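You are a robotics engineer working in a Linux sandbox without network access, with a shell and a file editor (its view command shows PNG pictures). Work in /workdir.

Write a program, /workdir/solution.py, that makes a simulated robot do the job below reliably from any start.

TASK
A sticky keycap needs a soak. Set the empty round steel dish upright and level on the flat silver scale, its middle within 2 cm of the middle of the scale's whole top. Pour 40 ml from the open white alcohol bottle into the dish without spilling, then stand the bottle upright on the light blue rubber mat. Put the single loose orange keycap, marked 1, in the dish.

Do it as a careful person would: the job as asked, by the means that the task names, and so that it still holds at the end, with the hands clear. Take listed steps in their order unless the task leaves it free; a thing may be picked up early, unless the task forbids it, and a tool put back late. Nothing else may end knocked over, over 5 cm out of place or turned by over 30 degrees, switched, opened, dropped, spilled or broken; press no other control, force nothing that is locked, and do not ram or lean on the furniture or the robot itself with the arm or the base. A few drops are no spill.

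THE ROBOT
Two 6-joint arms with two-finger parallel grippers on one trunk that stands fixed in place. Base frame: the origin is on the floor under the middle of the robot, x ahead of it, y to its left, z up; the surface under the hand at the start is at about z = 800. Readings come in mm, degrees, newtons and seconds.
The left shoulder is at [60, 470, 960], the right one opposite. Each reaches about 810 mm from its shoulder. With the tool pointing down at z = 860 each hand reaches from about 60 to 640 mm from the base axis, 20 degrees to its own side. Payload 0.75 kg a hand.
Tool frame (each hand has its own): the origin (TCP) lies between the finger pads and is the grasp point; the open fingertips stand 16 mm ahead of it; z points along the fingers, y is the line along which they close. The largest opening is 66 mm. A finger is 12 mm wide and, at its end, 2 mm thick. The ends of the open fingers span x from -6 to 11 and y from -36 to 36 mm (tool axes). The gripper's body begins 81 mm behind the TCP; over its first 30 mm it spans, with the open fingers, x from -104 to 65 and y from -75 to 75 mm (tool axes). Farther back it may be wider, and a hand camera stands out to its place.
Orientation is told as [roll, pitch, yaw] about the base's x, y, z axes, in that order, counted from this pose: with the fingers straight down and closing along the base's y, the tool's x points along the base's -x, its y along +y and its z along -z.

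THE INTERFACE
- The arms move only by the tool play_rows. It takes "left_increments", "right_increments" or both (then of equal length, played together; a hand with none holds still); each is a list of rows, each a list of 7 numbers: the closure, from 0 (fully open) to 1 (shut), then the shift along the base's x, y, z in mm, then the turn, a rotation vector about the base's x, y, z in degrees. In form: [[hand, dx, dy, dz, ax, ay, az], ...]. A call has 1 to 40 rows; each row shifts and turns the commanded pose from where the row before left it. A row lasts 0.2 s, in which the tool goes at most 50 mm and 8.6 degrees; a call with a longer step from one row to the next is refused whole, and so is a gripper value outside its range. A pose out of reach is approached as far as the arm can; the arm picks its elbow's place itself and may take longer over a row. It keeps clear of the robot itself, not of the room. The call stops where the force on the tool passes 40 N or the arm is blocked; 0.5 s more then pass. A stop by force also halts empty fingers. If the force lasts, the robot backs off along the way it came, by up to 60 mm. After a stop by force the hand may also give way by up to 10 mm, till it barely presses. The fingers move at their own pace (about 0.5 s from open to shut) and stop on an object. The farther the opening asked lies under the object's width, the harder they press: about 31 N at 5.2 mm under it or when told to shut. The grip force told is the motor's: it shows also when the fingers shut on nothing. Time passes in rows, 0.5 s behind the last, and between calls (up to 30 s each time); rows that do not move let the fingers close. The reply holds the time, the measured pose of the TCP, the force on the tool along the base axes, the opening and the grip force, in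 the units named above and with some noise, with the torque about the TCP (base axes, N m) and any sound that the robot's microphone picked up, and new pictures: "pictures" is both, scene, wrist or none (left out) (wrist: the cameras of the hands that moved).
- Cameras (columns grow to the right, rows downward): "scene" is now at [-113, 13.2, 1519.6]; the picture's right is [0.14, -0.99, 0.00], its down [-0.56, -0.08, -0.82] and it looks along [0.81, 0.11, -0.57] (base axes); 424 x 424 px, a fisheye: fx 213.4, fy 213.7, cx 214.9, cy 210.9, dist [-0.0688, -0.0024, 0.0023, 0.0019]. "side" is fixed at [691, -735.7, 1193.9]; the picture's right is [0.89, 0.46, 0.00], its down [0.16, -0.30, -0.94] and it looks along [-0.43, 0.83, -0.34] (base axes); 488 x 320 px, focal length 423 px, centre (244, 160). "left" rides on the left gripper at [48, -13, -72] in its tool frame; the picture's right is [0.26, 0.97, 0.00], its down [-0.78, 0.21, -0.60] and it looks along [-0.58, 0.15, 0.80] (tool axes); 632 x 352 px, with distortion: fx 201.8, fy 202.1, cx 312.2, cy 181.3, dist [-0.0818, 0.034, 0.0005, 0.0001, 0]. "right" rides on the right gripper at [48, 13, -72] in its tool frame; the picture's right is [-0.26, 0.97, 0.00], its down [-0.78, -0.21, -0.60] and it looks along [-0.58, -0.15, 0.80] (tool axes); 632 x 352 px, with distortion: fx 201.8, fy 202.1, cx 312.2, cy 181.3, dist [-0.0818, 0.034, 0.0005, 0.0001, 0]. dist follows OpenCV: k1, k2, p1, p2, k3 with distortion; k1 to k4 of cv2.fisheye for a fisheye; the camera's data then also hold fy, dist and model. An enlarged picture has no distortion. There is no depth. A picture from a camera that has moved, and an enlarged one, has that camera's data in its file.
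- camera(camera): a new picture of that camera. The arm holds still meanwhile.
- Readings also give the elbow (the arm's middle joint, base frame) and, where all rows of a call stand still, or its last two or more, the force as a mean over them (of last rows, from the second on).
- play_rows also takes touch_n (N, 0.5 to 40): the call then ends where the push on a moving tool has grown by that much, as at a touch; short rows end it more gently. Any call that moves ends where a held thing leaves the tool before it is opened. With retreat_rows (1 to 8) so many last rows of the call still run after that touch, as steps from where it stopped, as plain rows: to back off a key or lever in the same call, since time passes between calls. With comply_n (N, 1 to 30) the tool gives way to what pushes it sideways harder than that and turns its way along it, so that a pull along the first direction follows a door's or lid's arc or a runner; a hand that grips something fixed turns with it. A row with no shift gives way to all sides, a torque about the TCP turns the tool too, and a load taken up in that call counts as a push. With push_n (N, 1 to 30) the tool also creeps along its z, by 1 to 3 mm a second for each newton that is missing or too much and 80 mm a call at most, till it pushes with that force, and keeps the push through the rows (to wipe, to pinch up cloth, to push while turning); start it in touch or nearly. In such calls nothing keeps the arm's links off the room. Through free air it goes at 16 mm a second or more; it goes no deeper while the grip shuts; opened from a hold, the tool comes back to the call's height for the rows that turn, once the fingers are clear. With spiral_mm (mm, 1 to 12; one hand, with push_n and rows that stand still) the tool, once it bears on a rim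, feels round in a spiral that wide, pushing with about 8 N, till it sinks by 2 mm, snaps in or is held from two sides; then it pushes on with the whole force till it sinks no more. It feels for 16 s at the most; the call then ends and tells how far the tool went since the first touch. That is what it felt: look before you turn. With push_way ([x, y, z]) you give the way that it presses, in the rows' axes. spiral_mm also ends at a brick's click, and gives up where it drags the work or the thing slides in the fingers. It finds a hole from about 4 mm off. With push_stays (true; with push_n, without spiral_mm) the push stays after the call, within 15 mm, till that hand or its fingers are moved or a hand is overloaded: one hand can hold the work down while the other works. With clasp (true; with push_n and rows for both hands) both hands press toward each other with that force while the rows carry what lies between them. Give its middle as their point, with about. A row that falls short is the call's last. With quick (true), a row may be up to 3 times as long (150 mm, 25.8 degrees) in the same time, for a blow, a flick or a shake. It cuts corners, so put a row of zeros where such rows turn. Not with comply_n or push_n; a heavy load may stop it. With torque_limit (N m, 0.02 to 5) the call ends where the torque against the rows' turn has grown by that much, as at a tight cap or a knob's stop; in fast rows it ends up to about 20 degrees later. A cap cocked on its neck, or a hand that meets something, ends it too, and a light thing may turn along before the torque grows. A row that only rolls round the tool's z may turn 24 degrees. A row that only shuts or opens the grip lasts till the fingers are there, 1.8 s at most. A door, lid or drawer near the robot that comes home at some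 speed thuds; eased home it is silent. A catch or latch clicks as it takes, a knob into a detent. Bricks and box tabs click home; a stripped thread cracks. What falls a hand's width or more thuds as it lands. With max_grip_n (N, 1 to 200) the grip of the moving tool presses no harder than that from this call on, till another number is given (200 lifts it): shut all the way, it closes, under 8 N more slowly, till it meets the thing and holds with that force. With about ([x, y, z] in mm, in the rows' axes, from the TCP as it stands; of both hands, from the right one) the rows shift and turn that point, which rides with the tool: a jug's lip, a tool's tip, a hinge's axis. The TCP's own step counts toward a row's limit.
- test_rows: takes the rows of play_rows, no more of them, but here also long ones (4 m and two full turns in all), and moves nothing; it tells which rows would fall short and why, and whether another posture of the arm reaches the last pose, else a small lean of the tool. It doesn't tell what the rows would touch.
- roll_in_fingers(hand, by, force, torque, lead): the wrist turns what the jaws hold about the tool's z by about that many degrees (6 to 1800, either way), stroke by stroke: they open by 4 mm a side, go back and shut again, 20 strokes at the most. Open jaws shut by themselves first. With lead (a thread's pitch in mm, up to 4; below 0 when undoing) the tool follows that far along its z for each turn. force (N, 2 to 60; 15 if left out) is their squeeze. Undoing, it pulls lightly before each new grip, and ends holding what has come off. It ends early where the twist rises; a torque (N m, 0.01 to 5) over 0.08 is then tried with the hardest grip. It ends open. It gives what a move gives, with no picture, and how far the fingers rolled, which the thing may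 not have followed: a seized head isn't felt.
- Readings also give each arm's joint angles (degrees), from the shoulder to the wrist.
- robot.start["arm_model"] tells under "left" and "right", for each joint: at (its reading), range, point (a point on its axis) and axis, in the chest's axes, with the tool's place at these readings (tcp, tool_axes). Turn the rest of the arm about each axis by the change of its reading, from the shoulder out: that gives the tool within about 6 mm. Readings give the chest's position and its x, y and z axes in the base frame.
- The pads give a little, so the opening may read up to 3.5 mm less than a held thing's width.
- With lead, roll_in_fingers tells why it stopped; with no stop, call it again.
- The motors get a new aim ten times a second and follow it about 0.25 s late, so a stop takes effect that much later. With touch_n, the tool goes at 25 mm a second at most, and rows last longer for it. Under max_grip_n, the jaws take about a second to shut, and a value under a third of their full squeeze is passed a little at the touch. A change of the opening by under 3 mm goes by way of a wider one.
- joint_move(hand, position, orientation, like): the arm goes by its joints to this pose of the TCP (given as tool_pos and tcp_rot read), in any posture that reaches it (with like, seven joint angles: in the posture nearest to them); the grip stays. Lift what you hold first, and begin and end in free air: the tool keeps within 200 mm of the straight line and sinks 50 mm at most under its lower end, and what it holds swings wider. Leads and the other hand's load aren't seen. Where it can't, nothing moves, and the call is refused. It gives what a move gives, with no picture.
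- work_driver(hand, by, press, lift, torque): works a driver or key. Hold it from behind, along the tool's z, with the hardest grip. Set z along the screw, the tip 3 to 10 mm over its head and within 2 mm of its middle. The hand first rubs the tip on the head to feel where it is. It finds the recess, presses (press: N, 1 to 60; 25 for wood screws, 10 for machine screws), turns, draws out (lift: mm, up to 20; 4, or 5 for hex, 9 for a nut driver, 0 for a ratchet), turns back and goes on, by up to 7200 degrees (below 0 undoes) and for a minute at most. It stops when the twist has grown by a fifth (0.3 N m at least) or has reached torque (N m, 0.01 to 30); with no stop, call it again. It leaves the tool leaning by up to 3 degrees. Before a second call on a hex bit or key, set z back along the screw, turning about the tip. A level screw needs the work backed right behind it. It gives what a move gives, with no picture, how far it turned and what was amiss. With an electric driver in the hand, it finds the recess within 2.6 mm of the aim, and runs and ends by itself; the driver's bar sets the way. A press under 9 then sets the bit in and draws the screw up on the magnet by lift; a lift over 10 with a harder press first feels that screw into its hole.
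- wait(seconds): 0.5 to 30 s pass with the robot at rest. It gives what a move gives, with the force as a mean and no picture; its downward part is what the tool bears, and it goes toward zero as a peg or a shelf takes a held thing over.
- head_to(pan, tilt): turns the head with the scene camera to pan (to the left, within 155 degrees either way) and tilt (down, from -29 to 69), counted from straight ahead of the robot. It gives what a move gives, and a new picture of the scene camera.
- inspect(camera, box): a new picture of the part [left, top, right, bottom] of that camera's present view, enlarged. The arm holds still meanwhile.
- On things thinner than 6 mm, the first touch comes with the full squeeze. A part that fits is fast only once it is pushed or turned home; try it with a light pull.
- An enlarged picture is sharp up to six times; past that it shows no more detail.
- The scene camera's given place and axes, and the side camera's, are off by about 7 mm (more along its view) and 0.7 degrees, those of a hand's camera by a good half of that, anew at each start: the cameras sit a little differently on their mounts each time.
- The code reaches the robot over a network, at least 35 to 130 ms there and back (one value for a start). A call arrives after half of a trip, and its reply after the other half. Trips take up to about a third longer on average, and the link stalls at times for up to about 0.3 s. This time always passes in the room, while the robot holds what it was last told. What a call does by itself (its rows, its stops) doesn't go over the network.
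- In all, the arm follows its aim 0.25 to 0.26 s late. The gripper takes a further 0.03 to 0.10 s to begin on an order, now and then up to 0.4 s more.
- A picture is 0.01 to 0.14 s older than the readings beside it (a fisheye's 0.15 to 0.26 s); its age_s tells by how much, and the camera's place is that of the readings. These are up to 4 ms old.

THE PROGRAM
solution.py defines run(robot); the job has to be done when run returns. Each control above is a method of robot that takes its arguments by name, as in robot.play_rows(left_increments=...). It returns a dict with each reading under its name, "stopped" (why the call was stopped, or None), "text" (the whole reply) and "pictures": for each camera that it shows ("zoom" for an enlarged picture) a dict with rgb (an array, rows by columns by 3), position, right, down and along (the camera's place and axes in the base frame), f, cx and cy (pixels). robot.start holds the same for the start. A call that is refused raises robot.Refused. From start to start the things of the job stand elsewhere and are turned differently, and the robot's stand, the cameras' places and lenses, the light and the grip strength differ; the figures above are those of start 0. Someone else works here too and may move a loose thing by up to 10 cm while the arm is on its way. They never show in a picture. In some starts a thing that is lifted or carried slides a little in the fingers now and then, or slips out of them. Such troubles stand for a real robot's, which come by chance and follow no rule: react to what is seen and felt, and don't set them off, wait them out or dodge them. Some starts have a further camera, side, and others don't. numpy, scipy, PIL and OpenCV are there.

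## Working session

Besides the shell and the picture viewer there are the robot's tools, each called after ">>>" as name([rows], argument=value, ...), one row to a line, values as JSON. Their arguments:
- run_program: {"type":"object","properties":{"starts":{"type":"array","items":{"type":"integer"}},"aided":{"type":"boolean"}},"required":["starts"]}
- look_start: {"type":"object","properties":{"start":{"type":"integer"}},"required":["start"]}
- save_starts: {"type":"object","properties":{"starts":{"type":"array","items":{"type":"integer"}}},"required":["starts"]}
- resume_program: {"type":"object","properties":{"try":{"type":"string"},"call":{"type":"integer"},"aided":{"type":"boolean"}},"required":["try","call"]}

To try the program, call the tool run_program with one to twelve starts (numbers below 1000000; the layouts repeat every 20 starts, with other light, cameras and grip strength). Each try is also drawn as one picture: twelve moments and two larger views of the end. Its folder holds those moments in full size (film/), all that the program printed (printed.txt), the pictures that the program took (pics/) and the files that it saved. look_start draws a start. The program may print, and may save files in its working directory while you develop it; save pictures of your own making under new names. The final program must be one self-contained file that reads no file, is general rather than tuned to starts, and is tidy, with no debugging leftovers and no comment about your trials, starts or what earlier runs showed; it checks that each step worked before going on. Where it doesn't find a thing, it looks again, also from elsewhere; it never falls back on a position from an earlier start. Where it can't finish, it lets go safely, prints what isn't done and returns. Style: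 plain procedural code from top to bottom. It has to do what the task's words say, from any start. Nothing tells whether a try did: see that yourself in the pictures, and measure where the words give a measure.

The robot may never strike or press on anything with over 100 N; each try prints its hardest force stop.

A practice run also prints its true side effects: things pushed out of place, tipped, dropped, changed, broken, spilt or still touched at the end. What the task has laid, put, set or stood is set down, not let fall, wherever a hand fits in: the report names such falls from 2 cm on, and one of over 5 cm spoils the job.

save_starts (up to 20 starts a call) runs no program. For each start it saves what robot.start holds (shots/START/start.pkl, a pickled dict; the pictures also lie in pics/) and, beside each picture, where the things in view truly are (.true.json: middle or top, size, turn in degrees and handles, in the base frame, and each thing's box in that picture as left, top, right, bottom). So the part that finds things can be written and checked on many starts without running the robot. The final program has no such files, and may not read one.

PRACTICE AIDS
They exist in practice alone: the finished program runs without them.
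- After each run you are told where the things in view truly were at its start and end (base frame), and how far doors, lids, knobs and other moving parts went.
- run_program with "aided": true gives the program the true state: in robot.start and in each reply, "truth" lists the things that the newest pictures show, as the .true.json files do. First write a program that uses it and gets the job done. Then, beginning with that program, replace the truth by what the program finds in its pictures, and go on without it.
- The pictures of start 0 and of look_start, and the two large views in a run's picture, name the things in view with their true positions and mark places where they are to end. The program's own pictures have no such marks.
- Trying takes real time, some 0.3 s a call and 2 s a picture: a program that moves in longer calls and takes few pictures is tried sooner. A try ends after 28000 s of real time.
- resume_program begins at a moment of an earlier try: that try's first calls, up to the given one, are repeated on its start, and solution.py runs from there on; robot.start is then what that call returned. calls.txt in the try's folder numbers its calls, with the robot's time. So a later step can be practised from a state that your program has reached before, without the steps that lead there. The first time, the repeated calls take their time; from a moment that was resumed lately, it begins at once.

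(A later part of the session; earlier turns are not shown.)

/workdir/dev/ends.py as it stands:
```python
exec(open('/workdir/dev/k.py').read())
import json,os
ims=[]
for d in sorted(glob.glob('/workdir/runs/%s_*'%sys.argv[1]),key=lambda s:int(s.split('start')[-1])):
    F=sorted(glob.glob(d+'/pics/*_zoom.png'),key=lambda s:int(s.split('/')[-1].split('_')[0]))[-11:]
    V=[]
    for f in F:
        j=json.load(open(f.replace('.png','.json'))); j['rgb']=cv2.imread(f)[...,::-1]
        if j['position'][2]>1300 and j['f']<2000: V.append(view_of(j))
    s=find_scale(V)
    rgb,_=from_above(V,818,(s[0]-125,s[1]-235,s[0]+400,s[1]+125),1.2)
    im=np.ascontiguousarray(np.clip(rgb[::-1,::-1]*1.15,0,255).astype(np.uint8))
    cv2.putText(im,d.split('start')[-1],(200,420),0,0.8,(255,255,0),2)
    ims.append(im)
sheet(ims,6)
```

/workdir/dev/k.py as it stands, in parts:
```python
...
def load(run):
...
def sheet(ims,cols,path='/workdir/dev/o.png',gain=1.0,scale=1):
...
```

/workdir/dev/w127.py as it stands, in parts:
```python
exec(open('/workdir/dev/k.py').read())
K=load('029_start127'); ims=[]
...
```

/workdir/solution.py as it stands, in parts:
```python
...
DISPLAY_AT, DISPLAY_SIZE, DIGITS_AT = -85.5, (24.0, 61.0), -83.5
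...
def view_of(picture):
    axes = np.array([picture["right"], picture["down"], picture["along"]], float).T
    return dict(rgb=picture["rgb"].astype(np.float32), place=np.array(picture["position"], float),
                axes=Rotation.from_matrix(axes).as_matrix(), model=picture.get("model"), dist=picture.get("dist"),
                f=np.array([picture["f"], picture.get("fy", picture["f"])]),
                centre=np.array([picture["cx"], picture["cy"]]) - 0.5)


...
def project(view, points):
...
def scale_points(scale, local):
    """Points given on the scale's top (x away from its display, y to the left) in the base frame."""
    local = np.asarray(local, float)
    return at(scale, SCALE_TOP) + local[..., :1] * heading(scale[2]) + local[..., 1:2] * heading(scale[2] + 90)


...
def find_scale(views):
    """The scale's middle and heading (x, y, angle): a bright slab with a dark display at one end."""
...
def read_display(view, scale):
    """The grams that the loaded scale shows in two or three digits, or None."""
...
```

View /workdir/dev/o.png

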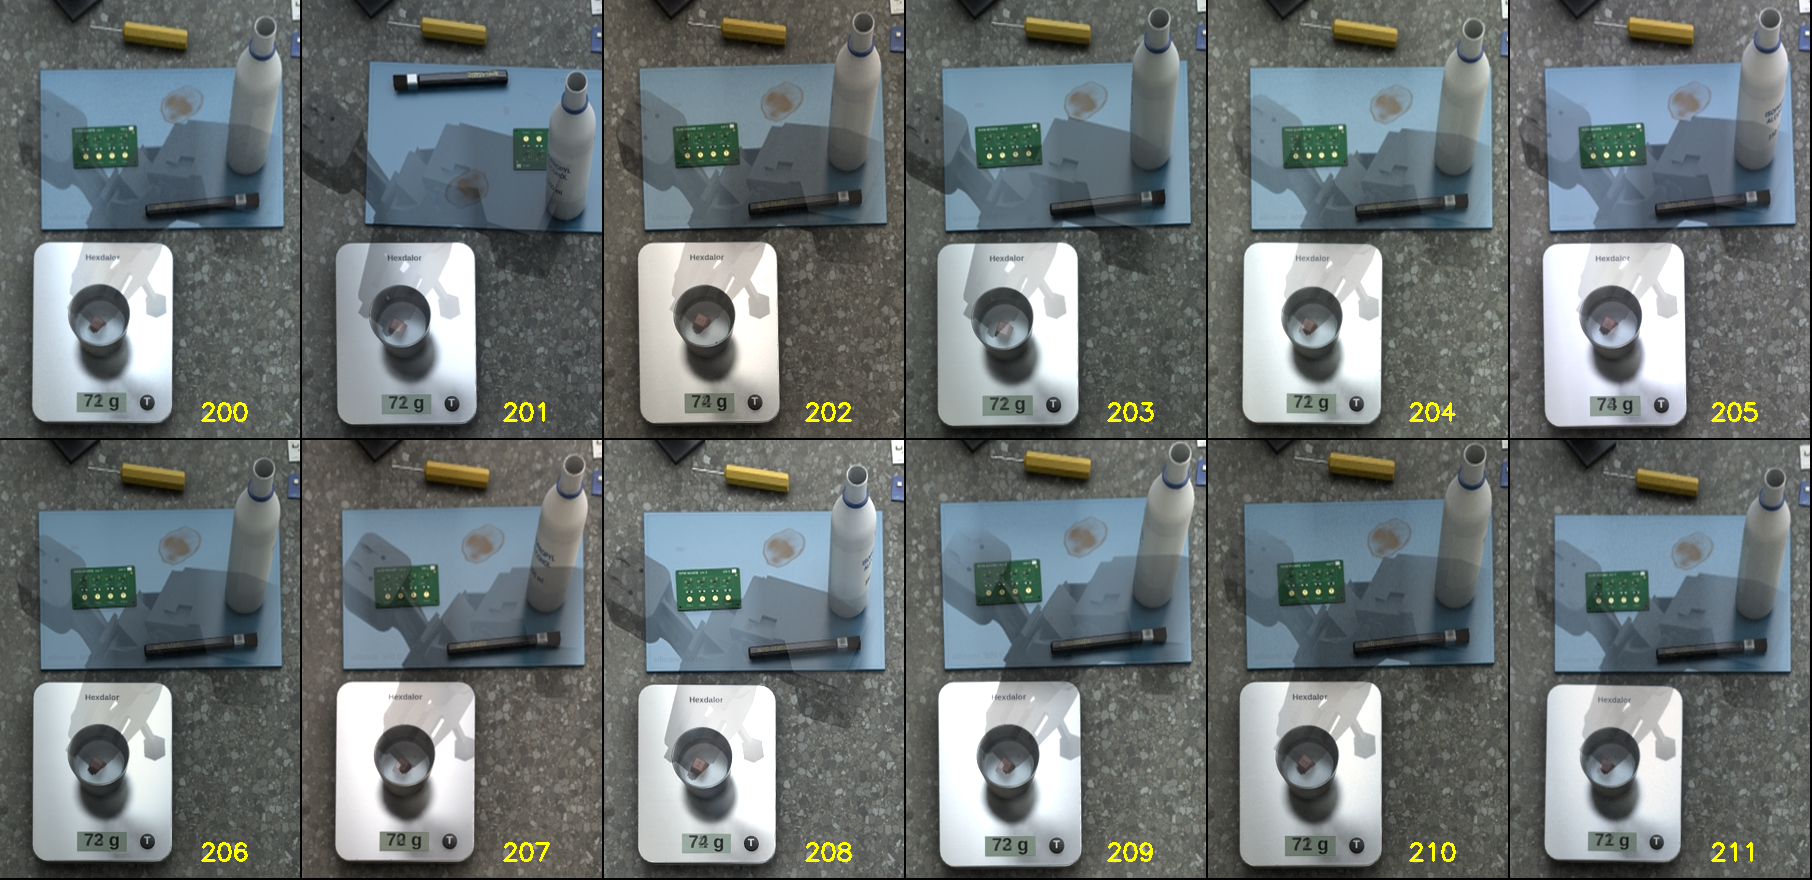

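>>> run_program(starts=[212,213,214,215,216,217,218,219,221,224,233,239])

```text
start 212: the program ran to its end; ended at 499 s after 429 calls; force stops 0; side effects: none; picture: runs/033_start212/film.png
truly, at the start (base frame, mm): rinsing dish middle [446.0, 312.0, 815.0], turned 168.0 degrees; parts scale pan top [368.0, 70.0, 818.0], turned -90.0 degrees; alcohol bottle middle [314.0, -115.0, 864.0], turned 154.0 degrees; silicone mat middle [590.0, 0.0, 801.0], turned -89.0 degrees; number keycap middle [330.0, -200.0, 804.0], turned -90.0 degrees; dish top [446.0, 312.0, 804.0], turned 168.0 degrees; parts scale tare button middle [264.0, 15.0, 819.0], slid to -0.0 (shut 0.0, open 2.0); parts scale middle [350.0, 70.0, 809.0], turned -90.0 degrees; board brush middle [515.0, -50.0, 807.0], turned -84.0 degrees; pair of tweezers middle [600.0, -212.0, 804.0], turned -6.0 degrees; leg middle [592.0, -217.0, 804.0], turned to -0.0 degrees (shut 0.0, open 4.0); green row board middle [590.0, 70.0, 805.0], turned -87.0 degrees
truly, at the end (base frame, mm): rinsing dish middle [349.0, 70.0, 833.0], turned 137.0 degrees; parts scale pan top [368.0, 70.0, 818.0], turned -90.0 degrees; alcohol bottle middle [582.0, -101.0, 867.0], turned 130.0 degrees; silicone mat middle [590.0, 0.0, 801.0], turned -89.0 degrees; number keycap middle [352.0, 77.0, 826.0], turned -28.0 degrees; dish top [349.0, 70.0, 822.0], turned 137.0 degrees
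truly, parts that move: parts scale tare button slides from 0 (shut) to 2 (open) mm: -0 at the start, -0 to -0 on the way, -0 at the end; leg turns from 0 (shut) to 4 (open) degrees: -0 at the start, -0 to -0 on the way, -0 at the end; solder spool turns from 0 (shut) to 360 (open) degrees: 0 at the start, 0 to 0 on the way, 0 at the end; reflow plate dial turns from 0 (shut) to 180 (open) degrees: 0 at the start, 0 to 0 on the way, 0 at the end
All is done.

start 213: the program ran to its end; ended at 449 s after 403 calls; force stops 0; side effects: none; picture: runs/033_start213/film.png
truly, at the start (base frame, mm): rinsing dish middle [379.0, 323.0, 815.0], turned -83.0 degrees; parts scale pan top [368.0, 70.0, 818.0], turned -90.0 degrees; alcohol bottle middle [421.0, -86.0, 864.0], turned 31.0 degrees; silicone mat middle [590.0, 0.0, 801.0], turned -89.0 degrees; number keycap middle [330.0, -200.0, 804.0], turned -90.0 degrees; dish top [379.0, 323.0, 804.0], turned -83.0 degrees; parts scale tare button middle [264.0, 15.0, 819.0], slid to -0.0 (shut 0.0, open 2.0); parts scale middle [350.0, 70.0, 809.0], turned -90.0 degrees; board brush middle [515.0, -50.0, 807.0], turned -84.0 degrees; green row board middle [590.0, 70.0, 805.0], turned -87.0 degrees; iron lead middle [677.0, 282.0, 807.0]; lid middle [630.0, 440.0, 808.0], turned -90.0 degrees; pair of tweezers middle [600.0, -213.0, 804.0], turned -6.0 degrees; leg middle [592.0, -217.0, 804.0], turned to -0.0 degrees (shut 0.0, open 4.0)
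truly, at the end (base frame, mm): rinsing dish middle [347.0, 70.0, 833.0], turned -117.0 degrees; parts scale pan top [368.0, 70.0, 818.0], turned -90.0 degrees; alcohol bottle middle [605.0, -102.0, 867.0], turned 10.0 degrees; silicone mat middle [590.0, 0.0, 801.0], turned -89.0 degrees; number keycap middle [352.0, 76.0, 826.0], turned -29.0 degrees; dish top [347.0, 70.0, 822.0], turned -117.0 degrees
truly, parts that move: parts scale tare button slides from 0 (shut) to 2 (open) mm: -0 at the start, -0 to -0 on the way, -0 at the end; leg turns from 0 (shut) to 4 (open) degrees: -0 at the start, -0 to -0 on the way, -0 at the end; solder spool turns from 0 (shut) to 360 (open) degrees: 0 at the start, 0 to 0 on the way, 0 at the end; reflow plate switch turns from -12 (shut) to 12 (open) degrees: -12 at the start, -12 to -12 on the way, -12 at the end; reflow plate dial turns from 0 (shut) to 180 (open) degrees: 0 at the start, 0 to 0 on the way, 0 at the end
All is done.

start 214: the program ran to its end; ended at 469 s after 431 calls; force stops 0; side effects: none; picture: runs/033_start214/film.png
truly, at the start (base frame, mm): rinsing dish middle [482.0, 263.0, 815.0], turned 93.0 degrees; parts scale pan top [418.0, 20.0, 818.0], turned -90.0 degrees; alcohol bottle middle [468.0, -263.0, 864.0], turned -20.0 degrees; silicone mat middle [640.0, -50.0, 801.0], turned -89.0 degrees; number keycap middle [380.0, -250.0, 804.0], turned -90.0 degrees; dish top [482.0, 263.0, 804.0], turned 93.0 degrees; parts scale middle [400.0, 20.0, 809.0], turned -90.0 degrees; parts scale tare button middle [314.0, -35.0, 819.0], slid to -0.0 (shut 0.0, open 2.0); board brush middle [565.0, -100.0, 807.0], turned -84.0 degrees; green row board middle [640.0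, 20.0, 805.0], turned -87.0 degrees; pair of tweezers middle [650.0, -263.0, 804.0], turned -6.0 degrees; leg middle [642.0, -267.0, 804.0], turned to -0.0 degrees (shut 0.0, open 4.0)
truly, at the end (base frame, mm): rinsing dish middle [398.0, 20.0, 833.0], turned 67.0 degrees; parts scale pan top [418.0, 20.0, 818.0], turned -90.0 degrees; alcohol bottle middle [632.0, -155.0, 867.0], turned -24.0 degrees; silicone mat middle [640.0, -50.0, 801.0], turned -89.0 degrees; number keycap middle [403.0, 26.0, 826.0], turned -35.0 degrees; dish top [398.0, 20.0, 822.0], turned 67.0 degrees
truly, parts that move: parts scale tare button slides from 0 (shut) to 2 (open) mm: -0 at the start, -0 to -0 on the way, -0 at the end; leg turns from 0 (shut) to 4 (open) degrees: -0 at the start, -0 to -0 on the way, -0 at the end; solder spool turns from 0 (shut) to 360 (open) degrees: 0 at the start, 0 to 0 on the way, 0 at the end
All is done.

start 215: the program ran to its end; ended at 514 s after 430 calls; force stops 0; side effects: none; picture: runs/033_start215/film.png
truly, at the start (base frame, mm): rinsing dish middle [391.0, 317.0, 815.0], turned 27.0 degrees; parts scale pan top [368.0, 70.0, 818.0], turned -90.0 degrees; alcohol bottle middle [434.0, -220.0, 864.0], turned 38.0 degrees; silicone mat middle [590.0, 0.0, 801.0], turned -89.0 degrees; number keycap middle [330.0, -200.0, 804.0], turned -90.0 degrees; dish top [391.0, 317.0, 804.0], turned 27.0 degrees; parts scale tare button middle [264.0, 15.0, 819.0], slid to -0.0 (shut 0.0, open 2.0); parts scale middle [350.0, 70.0, 809.0], turned -90.0 degrees; board brush middle [515.0, -50.0, 807.0], turned -84.0 degrees; pair of tweezers middle [600.0, -212.0, 804.0], turned -6.0 degrees; leg middle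 [592.0, -217.0, 804.0], turned to -0.0 degrees (shut 0.0, open 4.0); green row board middle [590.0, 70.0, 805.0], turned -87.0 degrees
truly, at the end (base frame, mm): rinsing dish middle [347.0, 72.0, 833.0], turned -2.0 degrees; parts scale pan top [368.0, 70.0, 818.0], turned -90.0 degrees; alcohol bottle middle [581.0, -105.0, 867.0], turned 35.0 degrees; silicone mat middle [590.0, 0.0, 801.0], turned -89.0 degrees; number keycap middle [354.0, 81.0, 826.0], turned -28.0 degrees; dish top [347.0, 72.0, 822.0], turned -2.0 degrees
truly, parts that move: parts scale tare button slides from 0 (shut) to 2 (open) mm: -0 at the start, -0 to -0 on the way, -0 at the end; leg turns from 0 (shut) to 4 (open) degrees: -0 at the start, -0 to -0 on the way, -0 at the end; reflow plate dial turns from 0 (shut) to 180 (open) degrees: 0 at the start, 0 to 0 on the way, 0 at the end; solder spool turns from 0 (shut) to 360 (open) degrees: 0 at the start, 0 to 0 on the way, 0 at the end
All is done.

start 216: the program ran to its end; ended at 506 s after 430 calls; force stops 0; side effects: none; picture: runs/033_start216/film.png
truly, at the start (base frame, mm): rinsing dish middle [373.0, 231.0, 815.0], turned 97.0 degrees; parts scale pan top [368.0, 70.0, 818.0], turned -90.0 degrees; alcohol bottle middle [403.0, -254.0, 864.0], turned 3.0 degrees; silicone mat middle [590.0, 0.0, 801.0], turned -89.0 degrees; number keycap middle [330.0, -200.0, 804.0], turned -90.0 degrees; dish top [373.0, 231.0, 804.0], turned 97.0 degrees; parts scale tare button middle [264.0, 15.0, 819.0], slid to -0.0 (shut 0.0, open 2.0); parts scale middle [350.0, 70.0, 809.0], turned -90.0 degrees; board brush middle [515.0, -50.0, 807.0], turned -84.0 degrees; pair of tweezers middle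 [600.0, -213.0, 804.0], turned -6.0 degrees; leg middle [592.0, -217.0, 804.0], turned to -0.0 degrees (shut 0.0, open 4.0); green row board middle [590.0, 70.0, 805.0], turned -87.0 degrees
truly, at the end (base frame, mm): rinsing dish middle [347.0, 70.0, 833.0], turned 78.0 degrees; parts scale pan top [368.0, 70.0, 818.0], turned -90.0 degrees; alcohol bottle middle [581.0, -104.0, 867.0], turned 1.0 degrees; silicone mat middle [590.0, 0.0, 801.0], turned -89.0 degrees; number keycap middle [349.0, 78.0, 826.0], turned -27.0 degrees; dish top [347.0, 70.0, 822.0], turned 78.0 degrees
truly, parts that move: parts scale tare button slides from 0 (shut) to 2 (open) mm: -0 at the start, -0 to -0 on the way, -0 at the end; leg turns from 0 (shut) to 4 (open) degrees: -0 at the start, -0 to -0 on the way, -0 at the end; solder spool turns from 0 (shut) to 360 (open) degrees: 0 at the start, 0 to 0 on the way, 0 at the end; reflow plate dial turns from 0 (shut) to 180 (open) degrees: 0 at the start, 0 to 0 on the way, 0 at the end
All is done.

start 217: the program ran to its end; ended at 468 s after 399 calls; force stops 0; side effects: none; picture: runs/033_start217/film.png
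truly, at the start (base frame, mm): rinsing dish middle [260.0, 218.0, 815.0], turned -15.0 degrees; parts scale pan top [368.0, 70.0, 818.0], turned -90.0 degrees; alcohol bottle middle [349.0, -102.0, 864.0], turned 113.0 degrees; silicone mat middle [590.0, 0.0, 801.0], turned -89.0 degrees; number keycap middle [330.0, -200.0, 804.0], turned -90.0 degrees; dish top [260.0, 218.0, 804.0], turned -15.0 degrees; parts scale tare button middle [264.0, 15.0, 819.0], slid to -0.0 (shut 0.0, open 2.0); parts scale middle [350.0, 70.0, 809.0], turned -90.0 degrees; board brush middle [515.0, -50.0, 807.0], turned -84.0 degrees; pair of tweezers middle [600.0, -212.0, 804.0], turned -6.0 degrees; leg middle [592.0, -217.0, 804.0], turned to -0.0 degrees (shut 0.0, open 4.0); green row board middle [590.0, 70.0, 805.0], turned -87.0 degrees
truly, at the end (base frame, mm): rinsing dish middle [347.0, 71.0, 833.0], turned 12.0 degrees; parts scale pan top [368.0, 70.0, 818.0], turned -90.0 degrees; alcohol bottle middle [580.0, -104.0, 867.0], turned 92.0 degrees; silicone mat middle [590.0, 0.0, 801.0], turned -89.0 degrees; number keycap middle [348.0, 77.0, 826.0], turned -119.0 degrees; dish top [347.0, 71.0, 822.0], turned 12.0 degrees
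truly, parts that move: parts scale tare button slides from 0 (shut) to 2 (open) mm: -0 at the start, -0 to -0 on the way, -0 at the end; leg turns from 0 (shut) to 4 (open) degrees: -0 at the start, -0 to -0 on the way, -0 at the end; solder spool turns from 0 (shut) to 360 (open) degrees: 0 at the start, 0 to 0 on the way, 0 at the end; reflow plate dial turns from 0 (shut) to 180 (open) degrees: 0 at the start, 0 to 0 on the way, 0 at the end
All is done.

start 218: the program ran to its end; ended at 498 s after 455 calls; force stops 0; side effects: none; picture: runs/033_start218/film.png
truly, at the start (base frame, mm): rinsing dish middle [267.0, 386.0, 815.0], turned 138.0 degrees; parts scale pan top [368.0, 120.0, 818.0], turned -90.0 degrees; alcohol bottle middle [252.0, -72.0, 864.0], turned 152.0 degrees; silicone mat middle [590.0, 50.0, 801.0], turned -89.0 degrees; number keycap middle [330.0, -150.0, 804.0], turned -90.0 degrees; dish top [267.0, 386.0, 804.0], turned 138.0 degrees; parts scale tare button middle [264.0, 65.0, 819.0], slid to -0.0 (shut 0.0, open 2.0); parts scale middle [350.0, 120.0, 809.0], turned -90.0 degrees; board brush middle [515.0, 0.0, 807.0], turned -84.0 degrees; green row board middle [590.0, 120.0, 805.0], turned -87.0 degrees; pair of tweezers middle [600.0, -163.0, 804.0], turned -6.0 degrees; leg middle [592.0, -167.0, 804.0], turned to -0.0 degrees (shut 0.0, open 4.0)
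truly, at the end (base frame, mm): rinsing dish middle [348.0, 121.0, 833.0], turned 105.0 degrees; parts scale pan top [368.0, 120.0, 818.0], turned -90.0 degrees; alcohol bottle middle [581.0, -53.0, 867.0], turned 122.0 degrees; silicone mat middle [590.0, 50.0, 801.0], turned -89.0 degrees; number keycap middle [348.0, 127.0, 826.0], turned -117.0 degrees; dish top [348.0, 121.0, 822.0], turned 105.0 degrees
truly, parts that move: parts scale tare button slides from 0 (shut) to 2 (open) mm: -0 at the start, -0 to -0 on the way, -0 at the end; leg turns from 0 (shut) to 4 (open) degrees: -0 at the start, -0 to -0 on the way, -0 at the end; solder spool turns from 0 (shut) to 360 (open) degrees: 0 at the start, 0 to 0 on the way, 0 at the end; reflow plate dial turns from 0 (shut) to 180 (open) degrees: 0 at the start, 0 to 0 on the way, 0 at the end
Trouble: the dish was not where it had been seen
All is done.

start 219: the program ran to its end; ended at 499 s after 457 calls; force stops 0; side effects: none; picture: runs/033_start219/film.png
truly, at the start (base frame, mm): rinsing dish middle [472.0, 392.0, 815.0], turned -164.0 degrees; parts scale pan top [418.0, 120.0, 818.0], turned -90.0 degrees; alcohol bottle middle [291.0, -15.0, 864.0], turned -23.0 degrees; silicone mat middle [640.0, 50.0, 801.0], turned -89.0 degrees; number keycap middle [380.0, -150.0, 804.0], turned -90.0 degrees; dish top [472.0, 392.0, 804.0], turned -164.0 degrees; parts scale tare button middle [314.0, 65.0, 819.0], slid to -0.0 (shut 0.0, open 2.0); parts scale middle [400.0, 120.0, 809.0], turned -90.0 degrees; board brush middle [565.0, 0.0, 807.0], turned -84.0 degrees; green row board middle [640.0, 120.0, 805.0], turned -87.0 degrees
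truly, at the end (base frame, mm): rinsing dish middle [398.0, 120.0, 833.0], turned 159.0 degrees; parts scale pan top [418.0, 120.0, 818.0], turned -90.0 degrees; alcohol bottle middle [629.0, -53.0, 867.0], turned -71.0 degrees; silicone mat middle [640.0, 50.0, 801.0], turned -89.0 degrees; number keycap middle [402.0, 125.0, 826.0], turned -118.0 degrees; dish top [398.0, 120.0, 822.0], turned 159.0 degrees
truly, parts that move: parts scale tare button slides from 0 (shut) to 2 (open) mm: -0 at the start, -0 to -0 on the way, -0 at the end; solder spool turns from 0 (shut) to 360 (open) degrees: 0 at the start, 0 to 0 on the way, 0 at the end; leg turns from 0 (shut) to 4 (open) degrees: -0 at the start, -0 to -0 on the way, -0 at the end
All is done.

start 221: the program ran to its end; ended at 493 s after 436 calls; force stops 0; side effects: none; picture: runs/033_start221/film.png
truly, at the start (base frame, mm): rinsing dish middle [251.0, 324.0, 815.0], turned 137.0 degrees; parts scale pan top [368.0, 120.0, 818.0], turned -90.0 degrees; alcohol bottle middle [260.0, -81.0, 864.0], turned -117.0 degrees; silicone mat middle [589.0, 18.0, 801.0], turned 88.0 degrees; number keycap middle [330.0, -150.0, 804.0], turned -90.0 degrees; dish top [251.0, 324.0, 804.0], turned 137.0 degrees; parts scale tare button middle [264.0, 65.0, 819.0], slid to -0.0 (shut 0.0, open 2.0); parts scale middle [350.0, 120.0, 809.0], turned -90.0 degrees; green row board middle [585.0, -52.0, 805.0], turned 90.0 degrees; pair of tweezers middle [600.0, -162.0, 804.0], turned -6.0 degrees; leg middle [592.0, -167.0, 804.0], turned to -0.0 degrees (shut 0.0, open 4.0); board brush middle [667.0, 64.0, 807.0], turned 93.0 degrees; led board middle [720.0, -140.0, 802.0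], turned -95.0 degrees; solder wire dispenser middle [728.0, 80.0, 807.0], turned 82.0 degrees
truly, at the end (base frame, mm): rinsing dish middle [348.0, 121.0, 833.0], turned 174.0 degrees; parts scale pan top [368.0, 120.0, 818.0], turned -90.0 degrees; alcohol bottle middle [522.0, -85.0, 867.0], turned -150.0 degrees; silicone mat middle [589.0, 18.0, 801.0], turned 88.0 degrees; number keycap middle [350.0, 126.0, 826.0], turned -118.0 degrees; dish top [348.0, 121.0, 822.0], turned 174.0 degrees
truly, parts that move: parts scale tare button slides from 0 (shut) to 2 (open) mm: -0 at the start, -0 to -0 on the way, -0 at the end; leg turns from 0 (shut) to 4 (open) degrees: -0 at the start, -0 to -0 on the way, -0 at the end; solder spool turns from 0 (shut) to 360 (open) degrees: 0 at the start, 0 to 0 on the way, 0 at the end
All is done.

start 224: the program ran to its end; ended at 555 s after 465 calls; force stops 0; side effects: none; picture: runs/033_start224/film.png
truly, at the start (base frame, mm): rinsing dish middle [441.0, 299.0, 815.0], turned -179.0 degrees; parts scale pan top [368.0, 70.0, 818.0], turned -90.0 degrees; alcohol bottle middle [265.0, -223.0, 864.0], turned 150.0 degrees; silicone mat middle [590.0, 0.0, 801.0], turned -89.0 degrees; number keycap middle [330.0, -200.0, 804.0], turned -90.0 degrees; dish top [441.0, 299.0, 804.0], turned -179.0 degrees; parts scale tare button middle [264.0, 15.0, 819.0], slid to -0.0 (shut 0.0, open 2.0); parts scale middle [350.0, 70.0, 809.0], turned -90.0 degrees; green row board middle [590.0, 70.0, 805.0], turned -87.0 degrees; iron lead middle [677.0, 282.0, 807.0]; board brush middle [515.0, -50.0, 807.0], turned -84.0 degrees; lid middle [630.0, 440.0, 808.0], turned -90.0 degrees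; lid middle [720.0, 440.0, 845.0], turned -90.0 degrees; pair of tweezers middle [600.0, -212.0, 804.0], turned -6.0 degrees; leg middle [592.0, -217.0, 804.0], turned to -0.0 degrees (shut 0.0, open 4.0); flux jar middle [720.0, 440.0, 824.0], turned -90.0 degrees
truly, at the end (base frame, mm): rinsing dish middle [347.0, 68.0, 833.0], turned 148.0 degrees; parts scale pan top [368.0, 70.0, 818.0], turned -90.0 degrees; alcohol bottle middle [582.0, -103.0, 867.0], turned 130.0 degrees; silicone mat middle [590.0, 0.0, 801.0], turned -89.0 degrees; number keycap middle [352.0, 74.0, 826.0], turned -119.0 degrees; dish top [347.0, 68.0, 822.0], turned 148.0 degrees
truly, parts that move: parts scale tare button slides from 0 (shut) to 2 (open) mm: -0 at the start, -0 to -0 on the way, -0 at the end; leg turns from 0 (shut) to 4 (open) degrees: -0 at the start, -0 to -0 on the way, -0 at the end; solder spool turns from 0 (shut) to 360 (open) degrees: 0 at the start, 0 to 0 on the way, 0 at the end; reflow plate dial turns from 0 (shut) to 180 (open) degrees: 0 at the start, 0 to 0 on the way, 0 at the end
Trouble: the dish was not where it had been seen
All is done.

start 233: the program ran to its end; ended at 478 s after 406 calls; force stops 0; side effects: none; picture: runs/033_start233/film.png
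truly, at the start (base frame, mm): rinsing dish middle [379.0, 323.0, 815.0], turned -83.0 degrees; parts scale pan top [368.0, 70.0, 818.0], turned -90.0 degrees; alcohol bottle middle [421.0, -86.0, 864.0], turned 31.0 degrees; silicone mat middle [590.0, 0.0, 801.0], turned -89.0 degrees; number keycap middle [330.0, -200.0, 804.0], turned -90.0 degrees; dish top [379.0, 323.0, 804.0], turned -83.0 degrees; parts scale tare button middle [264.0, 15.0, 819.0], slid to -0.0 (shut 0.0, open 2.0); parts scale middle [350.0, 70.0, 809.0], turned -90.0 degrees; board brush middle [515.0, -50.0, 807.0], turned -84.0 degrees; pair of tweezers middle [600.0, -212.0, 804.0], turned -6.0 degrees; leg middle [592.0, -217.0, 804.0], turned to -0.0 degrees (shut 0.0, open 4.0); green row board middle [590.0, 70.0, 805.0], turned -87.0 degrees; iron lead middle [677.0, 282.0, 807.0]; lid middle [630.0, 440.0, 808.0], turned -90.0 degrees
truly, at the end (base frame, mm): rinsing dish middle [348.0, 70.0, 833.0], turned -117.0 degrees; parts scale pan top [368.0, 70.0, 818.0], turned -90.0 degrees; alcohol bottle middle [604.0, -102.0, 867.0], turned 13.0 degrees; silicone mat middle [590.0, 0.0, 801.0], turned -89.0 degrees; number keycap middle [349.0, 77.0, 826.0], turned -109.0 degrees; dish top [348.0, 70.0, 822.0], turned -117.0 degrees
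truly, parts that move: parts scale tare button slides from 0 (shut) to 2 (open) mm: -0 at the start, -0 to -0 on the way, -0 at the end; leg turns from 0 (shut) to 4 (open) degrees: -0 at the start, -0 to -0 on the way, -0 at the end; solder spool turns from 0 (shut) to 360 (open) degrees: 0 at the start, 0 to 0 on the way, 0 at the end; reflow plate switch turns from -12 (shut) to 12 (open) degrees: -12 at the start, -12 to -12 on the way, -12 at the end; reflow plate dial turns from 0 (shut) to 180 (open) degrees: 0 at the start, 0 to 0 on the way, 0 at the end
All is done.

start 239: the program ran to its end; ended at 493 s after 446 calls; force stops 0; side effects: none; picture: runs/033_start239/film.png
truly, at the start (base frame, mm): rinsing dish middle [472.0, 392.0, 815.0], turned -164.0 degrees; parts scale pan top [418.0, 120.0, 818.0], turned -90.0 degrees; alcohol bottle middle [291.0, -15.0, 864.0], turned -23.0 degrees; silicone mat middle [640.0, 50.0, 801.0], turned -89.0 degrees; number keycap middle [380.0, -150.0, 804.0], turned -90.0 degrees; dish top [472.0, 392.0, 804.0], turned -164.0 degrees; parts scale tare button middle [314.0, 65.0, 819.0], slid to -0.0 (shut 0.0, open 2.0); parts scale middle [400.0, 120.0, 809.0], turned -90.0 degrees; board brush middle [565.0, 0.0, 807.0], turned -84.0 degrees; pair of tweezers middle [650.0, -163.0, 804.0], turned -6.0 degrees; leg middle [642.0, -167.0, 804.0], turned to -0.0 degrees (shut 0.0, open 4.0); green row board middle [640.0, 120.0, 805.0], turned -87.0 degrees
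truly, at the end (base frame, mm): rinsing dish middle [398.0, 120.0, 833.0], turned 160.0 degrees; parts scale pan top [418.0, 120.0, 818.0], turned -90.0 degrees; alcohol bottle middle [632.0, -54.0, 867.0], turned -55.0 degrees; silicone mat middle [640.0, 50.0, 801.0], turned -89.0 degrees; number keycap middle [402.0, 125.0, 826.0], turned -119.0 degrees; dish top [398.0, 120.0, 822.0], turned 160.0 degrees
truly, parts that move: parts scale tare button slides from 0 (shut) to 2 (open) mm: -0 at the start, -0 to -0 on the way, -0 at the end; leg turns from 0 (shut) to 4 (open) degrees: -0 at the start, -0 to -0 on the way, -0 at the end; solder spool turns from 0 (shut) to 360 (open) degrees: 0 at the start, 0 to 0 on the way, 0 at the end; reflow plate dial turns from 0 (shut) to 180 (open) degrees: 0 at the start, 0 to 0 on the way, 0 at the end
All is done.
```

```bash
cd /workdir && python3 dev/ends.py 033 && cp dev/o.png dev/ends033.png && cat dev/k.py | head -40; ls runs/033_start212 runs/033_start212/pics | head -40; grep -n "def weigh" -A45 solution.py
```

```text
import pickle,glob,sys,time
exec(''.join(open(f).read() for f in sorted(glob.glob('/workdir/src/*.py'))))
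def load(run):
    d=glob.glob(f'/workdir/runs/{run}*')[0]; out=[]
    with open(d+'/keep.pkl','rb') as f:
        while True:
            try: tag,k=pickle.load(f)
            except EOFError: return out
            def big(v):
                if isinstance(v,dict) and 'rgb' in v: return dict(v,rgb=v['rgb'].astype(np.float32))
                if isinstance(v,list): return [big(x) for x in v]
                return v
            out.append(SimpleNamespace(tag=tag,**{n:big(v) for n,v in k.items()}))
def sheet(ims,cols,path='/workdir/dev/o.png',gain=1.0,scale=1):
    ims=[np.clip(np.asarray(i,float)*gain,0,255).astype(np.uint8) for i in ims]
    ims=[np.dstack([i]*3) if i.ndim==2 else i for i in ims]
    h=max(i.shape[0] for i in ims); w=max(i.shape[1] for i in ims)
    ims=[np.pad(i,((0,h-i.shape[0]+2),(0,w-i.shape[1]+2),(0,0))) for i in ims]
    while len(ims)%cols: ims.append(ims[0]*0)
    im=np.vstack([np.hstack(ims[i:i+cols]) for i in range(0,len(ims),cols)])
    if scale!=1: im=cv2.resize(im,None,fx=scale,fy=scale,interpolation=cv2.INTER_CUBIC if scale>1 else cv2.INTER_AREA)
    cv2.imwrite(path,im[...,::-1])
def draw(view,pts,col=(255,0,0),im=None):
    im=view['rgb'].copy() if im is None else im
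    for u,v in project(view,pts).reshape(-1,2):
        if 0<=u<im.shape[1]-1 and 0<=v<im.shape[0]-1: im[int(round(v)),int(round(u))]=col
    return im
runs/033_start212:
calls.txt
film
film.png
pics
printed.txt
solution.py

runs/033_start212/pics:
000_left.json
000_left.png
000_right.json
000_right.png
000_scene.json
000_scene.png
000_side.json
000_side.png
002_left.json
002_left.png
005_left.json
005_left.png
007_right.json
007_right.png
010_right.json
010_right.png
011_scene.json
011_scene.png
012_zoom.json
012_zoom.png
013_zoom.json
013_zoom.png
014_zoom.json
014_zoom.png
015_zoom.json
015_zoom.png
016_zoom.json
016_zoom.png
017_zoom.json
017_zoom.png
018_zoom.json
833:def weigh(bot, watcher=None):
834-    """The grams on the scale's display, as the head sees it, or else a hand that watches already or is brought."""
835-    place = scale_points(bot.scale, [DISPLAY_AT, 0])
836-    for eye in ["head", watcher or "head", "head", watcher or "left"]:
837-        if eye == "head":
838-            view = head_view(bot, place, 16)
839-        elif watcher:
840-            view = close_look(bot, eye, place, 45)
841-        else:
842-            post_watcher(bot, eye, place + [30, 130, 0], place)
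843-            view = close_look(bot, eye, place, 45)
844-            park(bot, eye)
845-        grams = read_display(view, bot.scale)
846-        if grams is None or grams < (bot.tare or 0) - 2:
847-            continue
848-        if grams > (bot.tare or grams) + 2 * GRAMS_TO_POUR:
849-            raise RuntimeError("something presses on the scale")
850-        return grams
851-    raise RuntimeError("the scale's display could not be read")
852-
853-
854-# ---------------------------------------------------------------- taking and setting down
855-
856-def other(hand):
857-    return "left" if hand == "right" else "right"
858-
859-
860-def azimuth_of(hand, place):
861-    return bearing(place[:2] - shoulder(hand)[:2])
862-
863-
864-def standing(foot, azimuth):
865-    """The pose of an upright thing, its x being the way that the fingers point."""
866-    return pose_of(foot, turn(UP * azimuth))
867-
868-
869-def approach(name, grasp):
870-    return [backed(grasp, distance) for distance in GRIPS[name].stages]
871-
872-
873-def take(bot, hand, name, thing, grasp, find):
874-    """Brings the hand to a thing in stages, with a look at each, and grips it.
875-
876-    Where a look shows too little of the bench, the thing itself is the landmark that corrects the arm's reading.
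877-    """
878-    arm, grip, stage = bot.arms[hand], GRIPS[name], 0
```

View /workdir/dev/ends033.png

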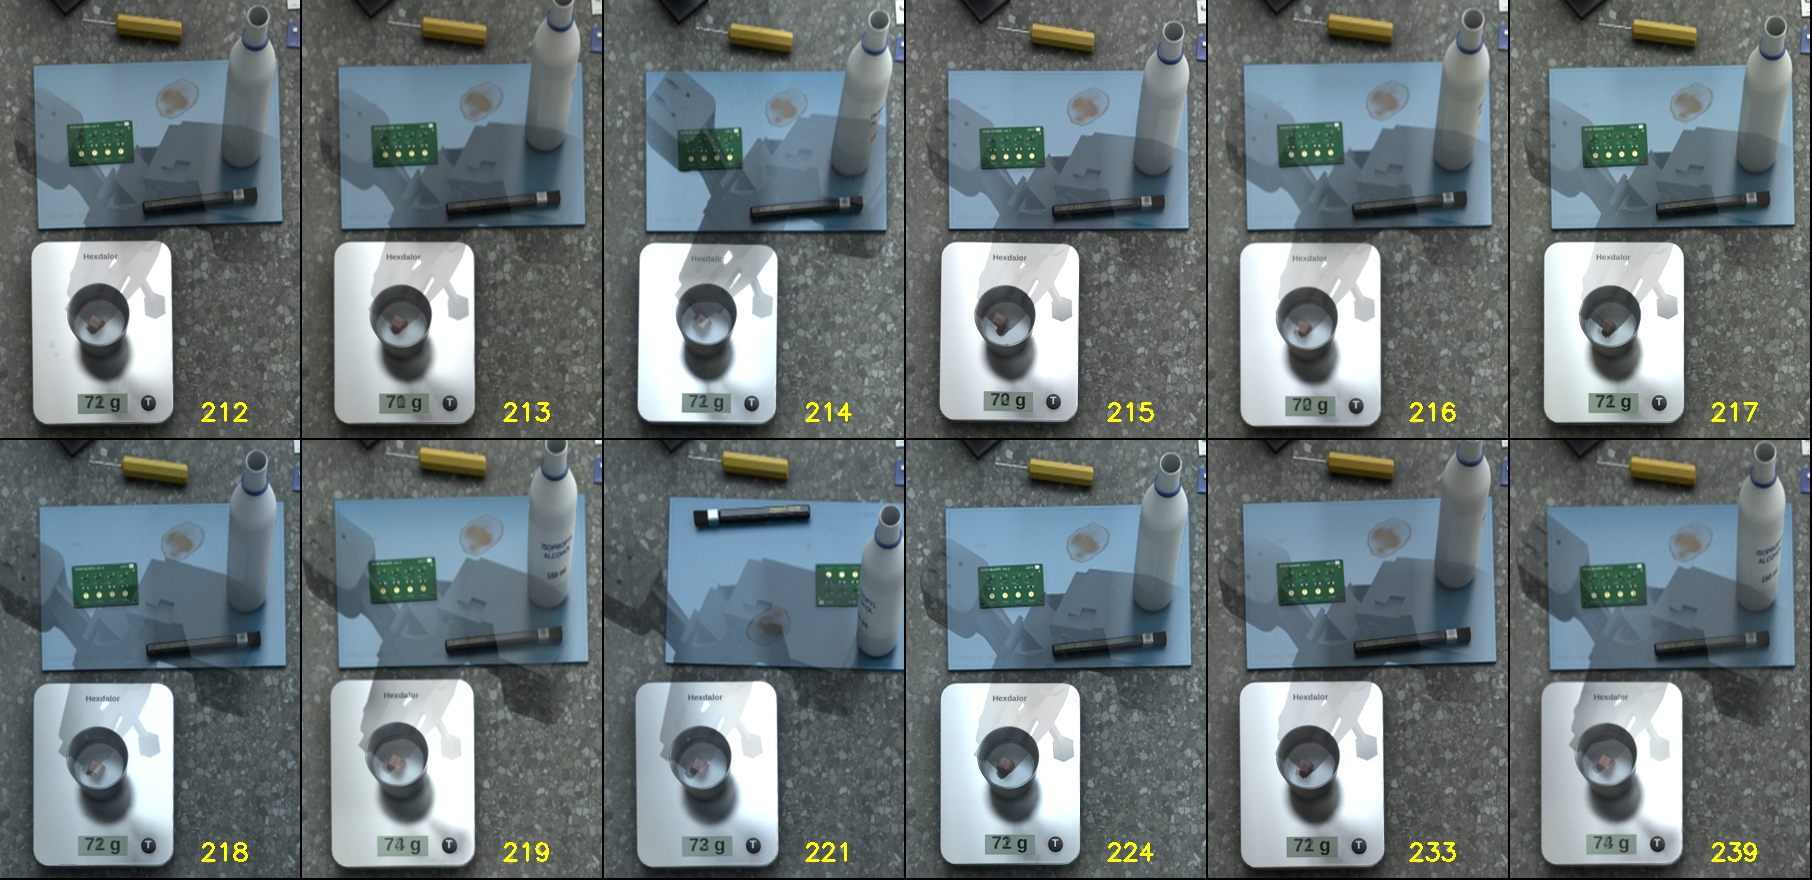

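```bash
cd /workdir && cat > dev/grams.py <<'EOF'
exec(open('/workdir/dev/k.py').read())
import json
rows=[]
for run in sys.argv[1:]:
  for d in sorted(glob.glob('/workdir/runs/%s_*'%run),key=lambda s:int(s.split('start')[-1])):
    F=sorted(glob.glob(d+'/pics/*_zoom.png'),key=lambda s:int(s.split('/')[-1].split('_')[0]))
    def V(f):
        j=json.load(open(f.replace('.png','.json'))); j['rgb']=cv2.imread(f)[...,::-1]; return j
    J=[V(f) for f in F]
    s=find_scale([view_of(j) for j in J[-11:] if j['position'][2]>1300 and j['f']<2000])
    place=scale_points(s,[DISPLAY_AT,0])
    got=[]
    for f,j in zip(F,J):
        if j['position'][2]<1300: continue
        v=view_of(j); uv=project(v,place).reshape(-1,2)[0]; h,w=j['rgb'].shape[:2]
        if abs(uv[0]-w/2)<w*.15 and abs(uv[1]-h/2)<h*.15:
            g=read_display(v,s)
            if g is not None: got.append((g,j['rgb']))
    G=[g for g,_ in got]
    print(d.split('start')[-1],G[:1],G[-3:], 'poured ml %.1f'%((G[-2]-G[0])/0.786) if len(G)>2 else '')
    ims=[cv2.resize(np.ascontiguousarray(got[i][1]),(150,150),interpolation=cv2.INTER_AREA)[35:115] for i in (0,-2,-1)]
    im=np.ascontiguousarray(np.hstack(ims)); cv2.putText(im,d.split('start')[-1],(2,14),0,0.5,(255,0,0),2); rows.append(im)
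sheet(rows,4)
EOF
python3 dev/grams.py 032 033; grep -n "GRAMS_TO_POUR =\|DENSITY" solution.py
```

```text
200 [40] [71, 72, 71] poured ml 40.7
201 [40] [71, 72, 71] poured ml 40.7
202 [40] [71, 72, 72] poured ml 40.7
203 [40] [71, 72, 71] poured ml 40.7
204 [40] [71, 72, 71] poured ml 40.7
205 [40] [71, 72, 73] poured ml 40.7
206 [] [] 
19:GRAMS_TO_POUR = 40 * 0.786  # isopropyl alcoholTraceback (most recent call last):
  File "/workdir/dev/grams.py", line 21, in <module>
    ims=[cv2.resize(np.ascontiguousarray(got[i][1]),(150,150),interpolation=cv2.INTER_AREA)[35:115] for i in (0,-2,-1)]
                                         ~~~^^^
IndexError: list index out of range
```

View /workdir/dev/o.png

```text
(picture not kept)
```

```bash
cd /workdir && cat > dev/grams.py <<'EOF'
exec(open('/workdir/dev/k.py').read())
import json
rows=[]
for run in sys.argv[1:]:
  for d in sorted(glob.glob('/workdir/runs/%s_*'%run),key=lambda s:int(s.split('start')[-1])):
    F=sorted(glob.glob(d+'/pics/*_zoom.png'),key=lambda s:int(s.split('/')[-1].split('_')[0]))
    def V(f):
        j=json.load(open(f.replace('.png','.json'))); j['rgb']=cv2.imread(f)[...,::-1]; return j
    J=[V(f) for f in F]
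    s=find_scale([view_of(j) for j in J[-11:] if j['position'][2]>1300 and j['f']<2000])
    place=scale_points(s,[DISPLAY_AT,0])
    got=[]
    for f,j in zip(F,J):
        if j['position'][2]<1300: continue
        v=view_of(j); uv=project(v,place).reshape(-1,2)[0]; h,w=j['rgb'].shape[:2]
        if j['f']>=2000 and abs(uv[0]-w/2)<w*.35 and abs(uv[1]-h/2)<h*.35:
            got.append((f.split('/')[-1][:3],read_display(v,s),j['rgb']))
    print(d.split('start')[-1],[(n,g) for n,g,_ in got[:1]+got[-4:]])
    ims=[cv2.resize(np.ascontiguousarray(got[i][2]),(110,110),interpolation=cv2.INTER_AREA)[20:90] for i in (0,-3,-2,-1)]
    im=np.ascontiguousarray(np.hstack(ims)); cv2.putText(im,d.split('start')[-1],(2,14),0,0.5,(255,0,0),2); rows.append(im)
sheet(rows,4,path='/workdir/dev/grams.png')
EOF
python3 dev/grams.py 032 033; sed -n '/^def run/,$p' solution.py; sed -n '/^def pour/,/^# ---/p' solution.py
```

```text
200 []
def run(robot):
    arms = {hand: SimpleNamespace(offset=np.zeros(3), twist=np.eye(4), located=False, lens=None, slack=np.zeros(6),
                                  closure=0.0, grip=None, load=None, home=None, slid=False) for hand in SIDE}
    bot = SimpleNamespace(robot=robot, reply=robot.start, arms=arms, head_error=np.zeros(6), scale=None, dish=NOWHERE,
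                          bottle=NOWHERE, tare=None, poured=False, flow_tilt=np.inf, misses=0, keycap_turns=0,
                          left_to_do=STEPS)
    setbacks, troubles = (RuntimeError, ValueError, cv2.error, robot.Refused), []
    for _ in range(16):
        try:
            if bot.scale is None:
                survey(bot)
            else:
                clear_hands(bot)
                bot.views = bench_views(bot)
            if next_step(bot):
                print("All is done.")
                return
        except setbacks as trouble:
            print("Trouble:", trouble)
            troubles.append(str(trouble))
            if troubles.count(str(trouble)) > 4:
                break
    with contextlib.suppress(*setbacks):
        clear_hands(bot)
    print("Not done:", "; ".join(bot.left_to_do))
def pour(bot, hand):
    """Tips the bottle over the dish till it flows, meters the flow, and rights the bottle."""
    inward, radial = -SIDE[hand], azimuth_of(hand, bot.dish)

    def poses(choice):
        azimuth, way = choice
        upright = standing(bot.dish + UP * 24 - 90 * heading(way), azimuth)
        return [upright] + [tipped(bot, hand, azimuth, way, tilt) for tilt in (50, 70, 90)]

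    choices = [radial + inward * np.array([veer, veer + aside]) for aside in (50, 58) for veer in (30, 22, 38)]
    choice = easiest(bot, hand, choices, lambda choice: [holding(bot, hand, pose) for pose in poses(choice)])
    way, (upright, half_tipped) = choice[1], poses(choice)[:2]
    post_watcher(bot, other(hand), bot.dish + 190 * heading(way - 65 * inward), bot.dish)
    carry(bot, hand, upright)
    watch_bottle(bot, hand)
    go(bot, hand, holding(bot, hand, upright))
    check_dish(bot, head_view(bot, bot.dish, 50))
    arm, before = bot.arms[hand], weigh(bot, other(hand))
    when_upright = arm.offset, arm.twist
    try:
        for tilt in [45, 55, *range(60, 100, 3)]:
            go(bot, hand, holding(bot, hand, tipped(bot, hand, *choice, tilt)))
            check_dish(bot, watch_bottle(bot, hand))
            if tilt >= bot.flow_tilt or weigh(bot, other(hand)) > before + 1:
                bot.flow_tilt = tilt
                break
        meter(bot, hand, way)
    finally:
        roll(bot, hand, way, -6)
        go(bot, hand, holding(bot, hand, half_tipped))
        arm.offset, arm.twist = when_upright
        go(bot, hand, holding(bot, hand, upright))


def stand_bottle(bot, hand, mat):
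    """Stands the held bottle on a bare part of the mat that the arm reaches well."""
    points, room = (values[mat[1] > min(33, mat[1].max() - 3)] for values in mat)
    spots = points[np.argsort(np.linalg.norm(points - shoulder(hand), axis=1) / 25 - np.minimum(room, 48))[:3000:25]]
    choices = [standing(spot, azimuth_of(hand, spot) - SIDE[hand] * veer) for spot in spots for veer in (30, 15)]
    now = true_pose(bot, hand)
    goal = bot.arms[hand].home = easiest(bot, hand, choices, lambda pose: line(now, holding(bot, hand, pose), 150))
    post_watcher(bot, other(hand), at(bot.scale, BENCH) + [60, -190 * SIDE[hand], 0], goal[:3, 3])
    carry(bot, hand, goal)
    watch_bottle(bot, hand)
    go(bot, hand, holding(bot, hand, moved(goal, UP * 20)), SLOW, 4)
    watch_bottle(bot, hand)
    set_down(bot, hand, goal)
    release(bot, hand, FULL_OPENING)


# ---------------------------------------------------------------- the keycapTraceback (most recent call last):
  File "/workdir/dev/grams.py", line 19, in <module>
    ims=[cv2.resize(np.ascontiguousarray(got[i][2]),(110,110),interpolation=cv2.INTER_AREA)[20:90] for i in (0,-3,-2,-1)]
                                         ~~~^^^
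IndexError: list index out of range
```

```bash
cd /workdir && sed -n '/^def head_view/,/^def /p;/^def read_display/,/^def /p;/^def meter/,/^def /p;/^def next_step/,/^def /p' solution.py; grep -n "DISPLAY_AT" solution.py; tail -40 runs/032_start200/calls.txt | cut -c1-200
```

```text
def read_display(view, scale):
    """The grams that the loaded scale shows in two or three digits, or None."""
    ink = np.float32([[" .+#".index(mark) for mark in row] for row in DIGIT_SHAPES])
    shapes = [cv2.resize(ink[:, 9 * digit:9 * digit + 8], (24, 33)) for digit in range(10)]
    for size, middles in [(0.9, [20.5, 9.6, -1.3]), (1, [16.3, 4.3])]:
        cells = [digit_cell(view, scale, middle, size) for middle in middles]
        fits = np.array([[cv2.matchTemplate(cell, shape, cv2.TM_CCOEFF_NORMED).max() for shape in shapes]
                         for cell in cells])
        if fits.max(1).min() > 0.8:
            return int("".join(map(str, fits.argmax(1))))
    return None


# ---------------------------------------------------------------- the arms

def shoulder(hand):
def head_view(bot, point, half):
    return shifted(view_of(enlarge(bot, "scene", bot.scene, point, half)), bot.head_error)


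def bench_views(bot):
def meter(bot, hand, way):
    """Tips the flowing bottle a little further whenever the flow has eased, till the scale has gained enough."""
    readings, rolled = [weigh(bot, other(hand))], 0
    while rolled < 15:
        missing = bot.tare + GRAMS_TO_POUR - np.mean(readings[-2:])
        if missing < 0:
            return
        if len(readings) > 7 and readings[-1] - readings[-8] <= max(1, missing / 5):
            angle = np.clip(0.55 * missing / GRAMS_A_DEGREE, 0.2, 1.5)
            roll(bot, hand, way, angle)
            readings, rolled = readings[-1:], rolled + angle
        else:
            time.sleep(0.3)
        readings.append(weigh(bot, other(hand)))
    raise RuntimeError("too little flowed")


def pour(bot, hand):
def next_step(bot):
    """Looks over the bench and does the first thing that is left to do. Tells whether all is done."""
    bot.left_to_do = STEPS
    check_scale(bot, bot.views)
    bot.dish = search(bot, find_dish, "dish")
    if apart(bot.dish, bot.scale) > 12:
        place_dish(bot)
        return False

    bot.left_to_do = STEPS[2:] if bot.poured else STEPS[1:]
    bot.bottle, mat = search(bot, find_bottle, "bottle"), mat_room(bot.views)
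    if not bot.poured and not on_scale(bot.scale, bot.bottle):
        grams = weigh(bot)
        bot.tare = bot.tare or grams
        bot.poured = grams > bot.tare + GRAMS_TO_POUR - 2.5
    if mat is None:
        raise RuntimeError("the mat was not found")
    if not bot.poured or not on_mat(mat, bot.bottle, BOTTLE_RADIUS - 5):
        hand = "left" if bot.bottle[1] > bot.scale[1] else "right"
        take_bottle(bot, hand)
        if not bot.poured:
            pour(bot, hand)
        stand_bottle(bot, hand, mat)
        return False

    bot.left_to_do = STEPS[3:]
    if not keycap_in_dish(bot.views, bot.dish):
        keycap = search(bot, find_keycap, "keycap")
        keycap[2] = MAT_TOP if on_mat(mat, keycap, 0) else keycap[2]
        move_keycap(bot, keycap)
        return False
    return True


def run(robot):
25:DISPLAY_AT, DISPLAY_SIZE, DIGITS_AT = -85.5, (24.0, 61.0), -83.5
347:        display = (abs(along - DISPLAY_AT) < DISPLAY_SIZE[0] / 2) & (abs(across) < DISPLAY_SIZE[1] / 2)
835:    place = scale_points(bot.scale, [DISPLAY_AT, 0])
372 392.9 s play_rows
373 394.9 s play_rows
374 395.6 s play_rows
375 397.8 s play_rows
376 398.6 s play_rows
377 400.4 s play_rows
378 401.1 s play_rows
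379 402.9 s play_rows
380 403.7 s play_rows
381 405.4 s play_rows
382 406.2 s play_rows
383 408.0 s play_rows
384 408.7 s play_rows
385 410.5 s play_rows
386 411.2 s play_rows
387 412.7 s play_rows
388 413.5 s play_rows
389 415.0 s play_rows
390 415.7 s play_rows
391 417.2 s play_rows
392 418.0 s play_rows
393 418.4 s inspect
394 419.8 s play_rows
395 420.5 s play_rows
396 422.4 s play_rows
397 424.0 s play_rows
398 426.2 s play_rows
399 428.5 s play_rows
400 430.5 s play_rows
401 437.7 s play_rows
402 437.7 s inspect
403 437.8 s inspect
404 437.8 s inspect
405 437.9 s inspect
406 437.9 s inspect
407 437.9 s inspect
408 438.0 s inspect
409 438.1 s inspect
410 438.1 s inspect
411 438.2 s inspect
```

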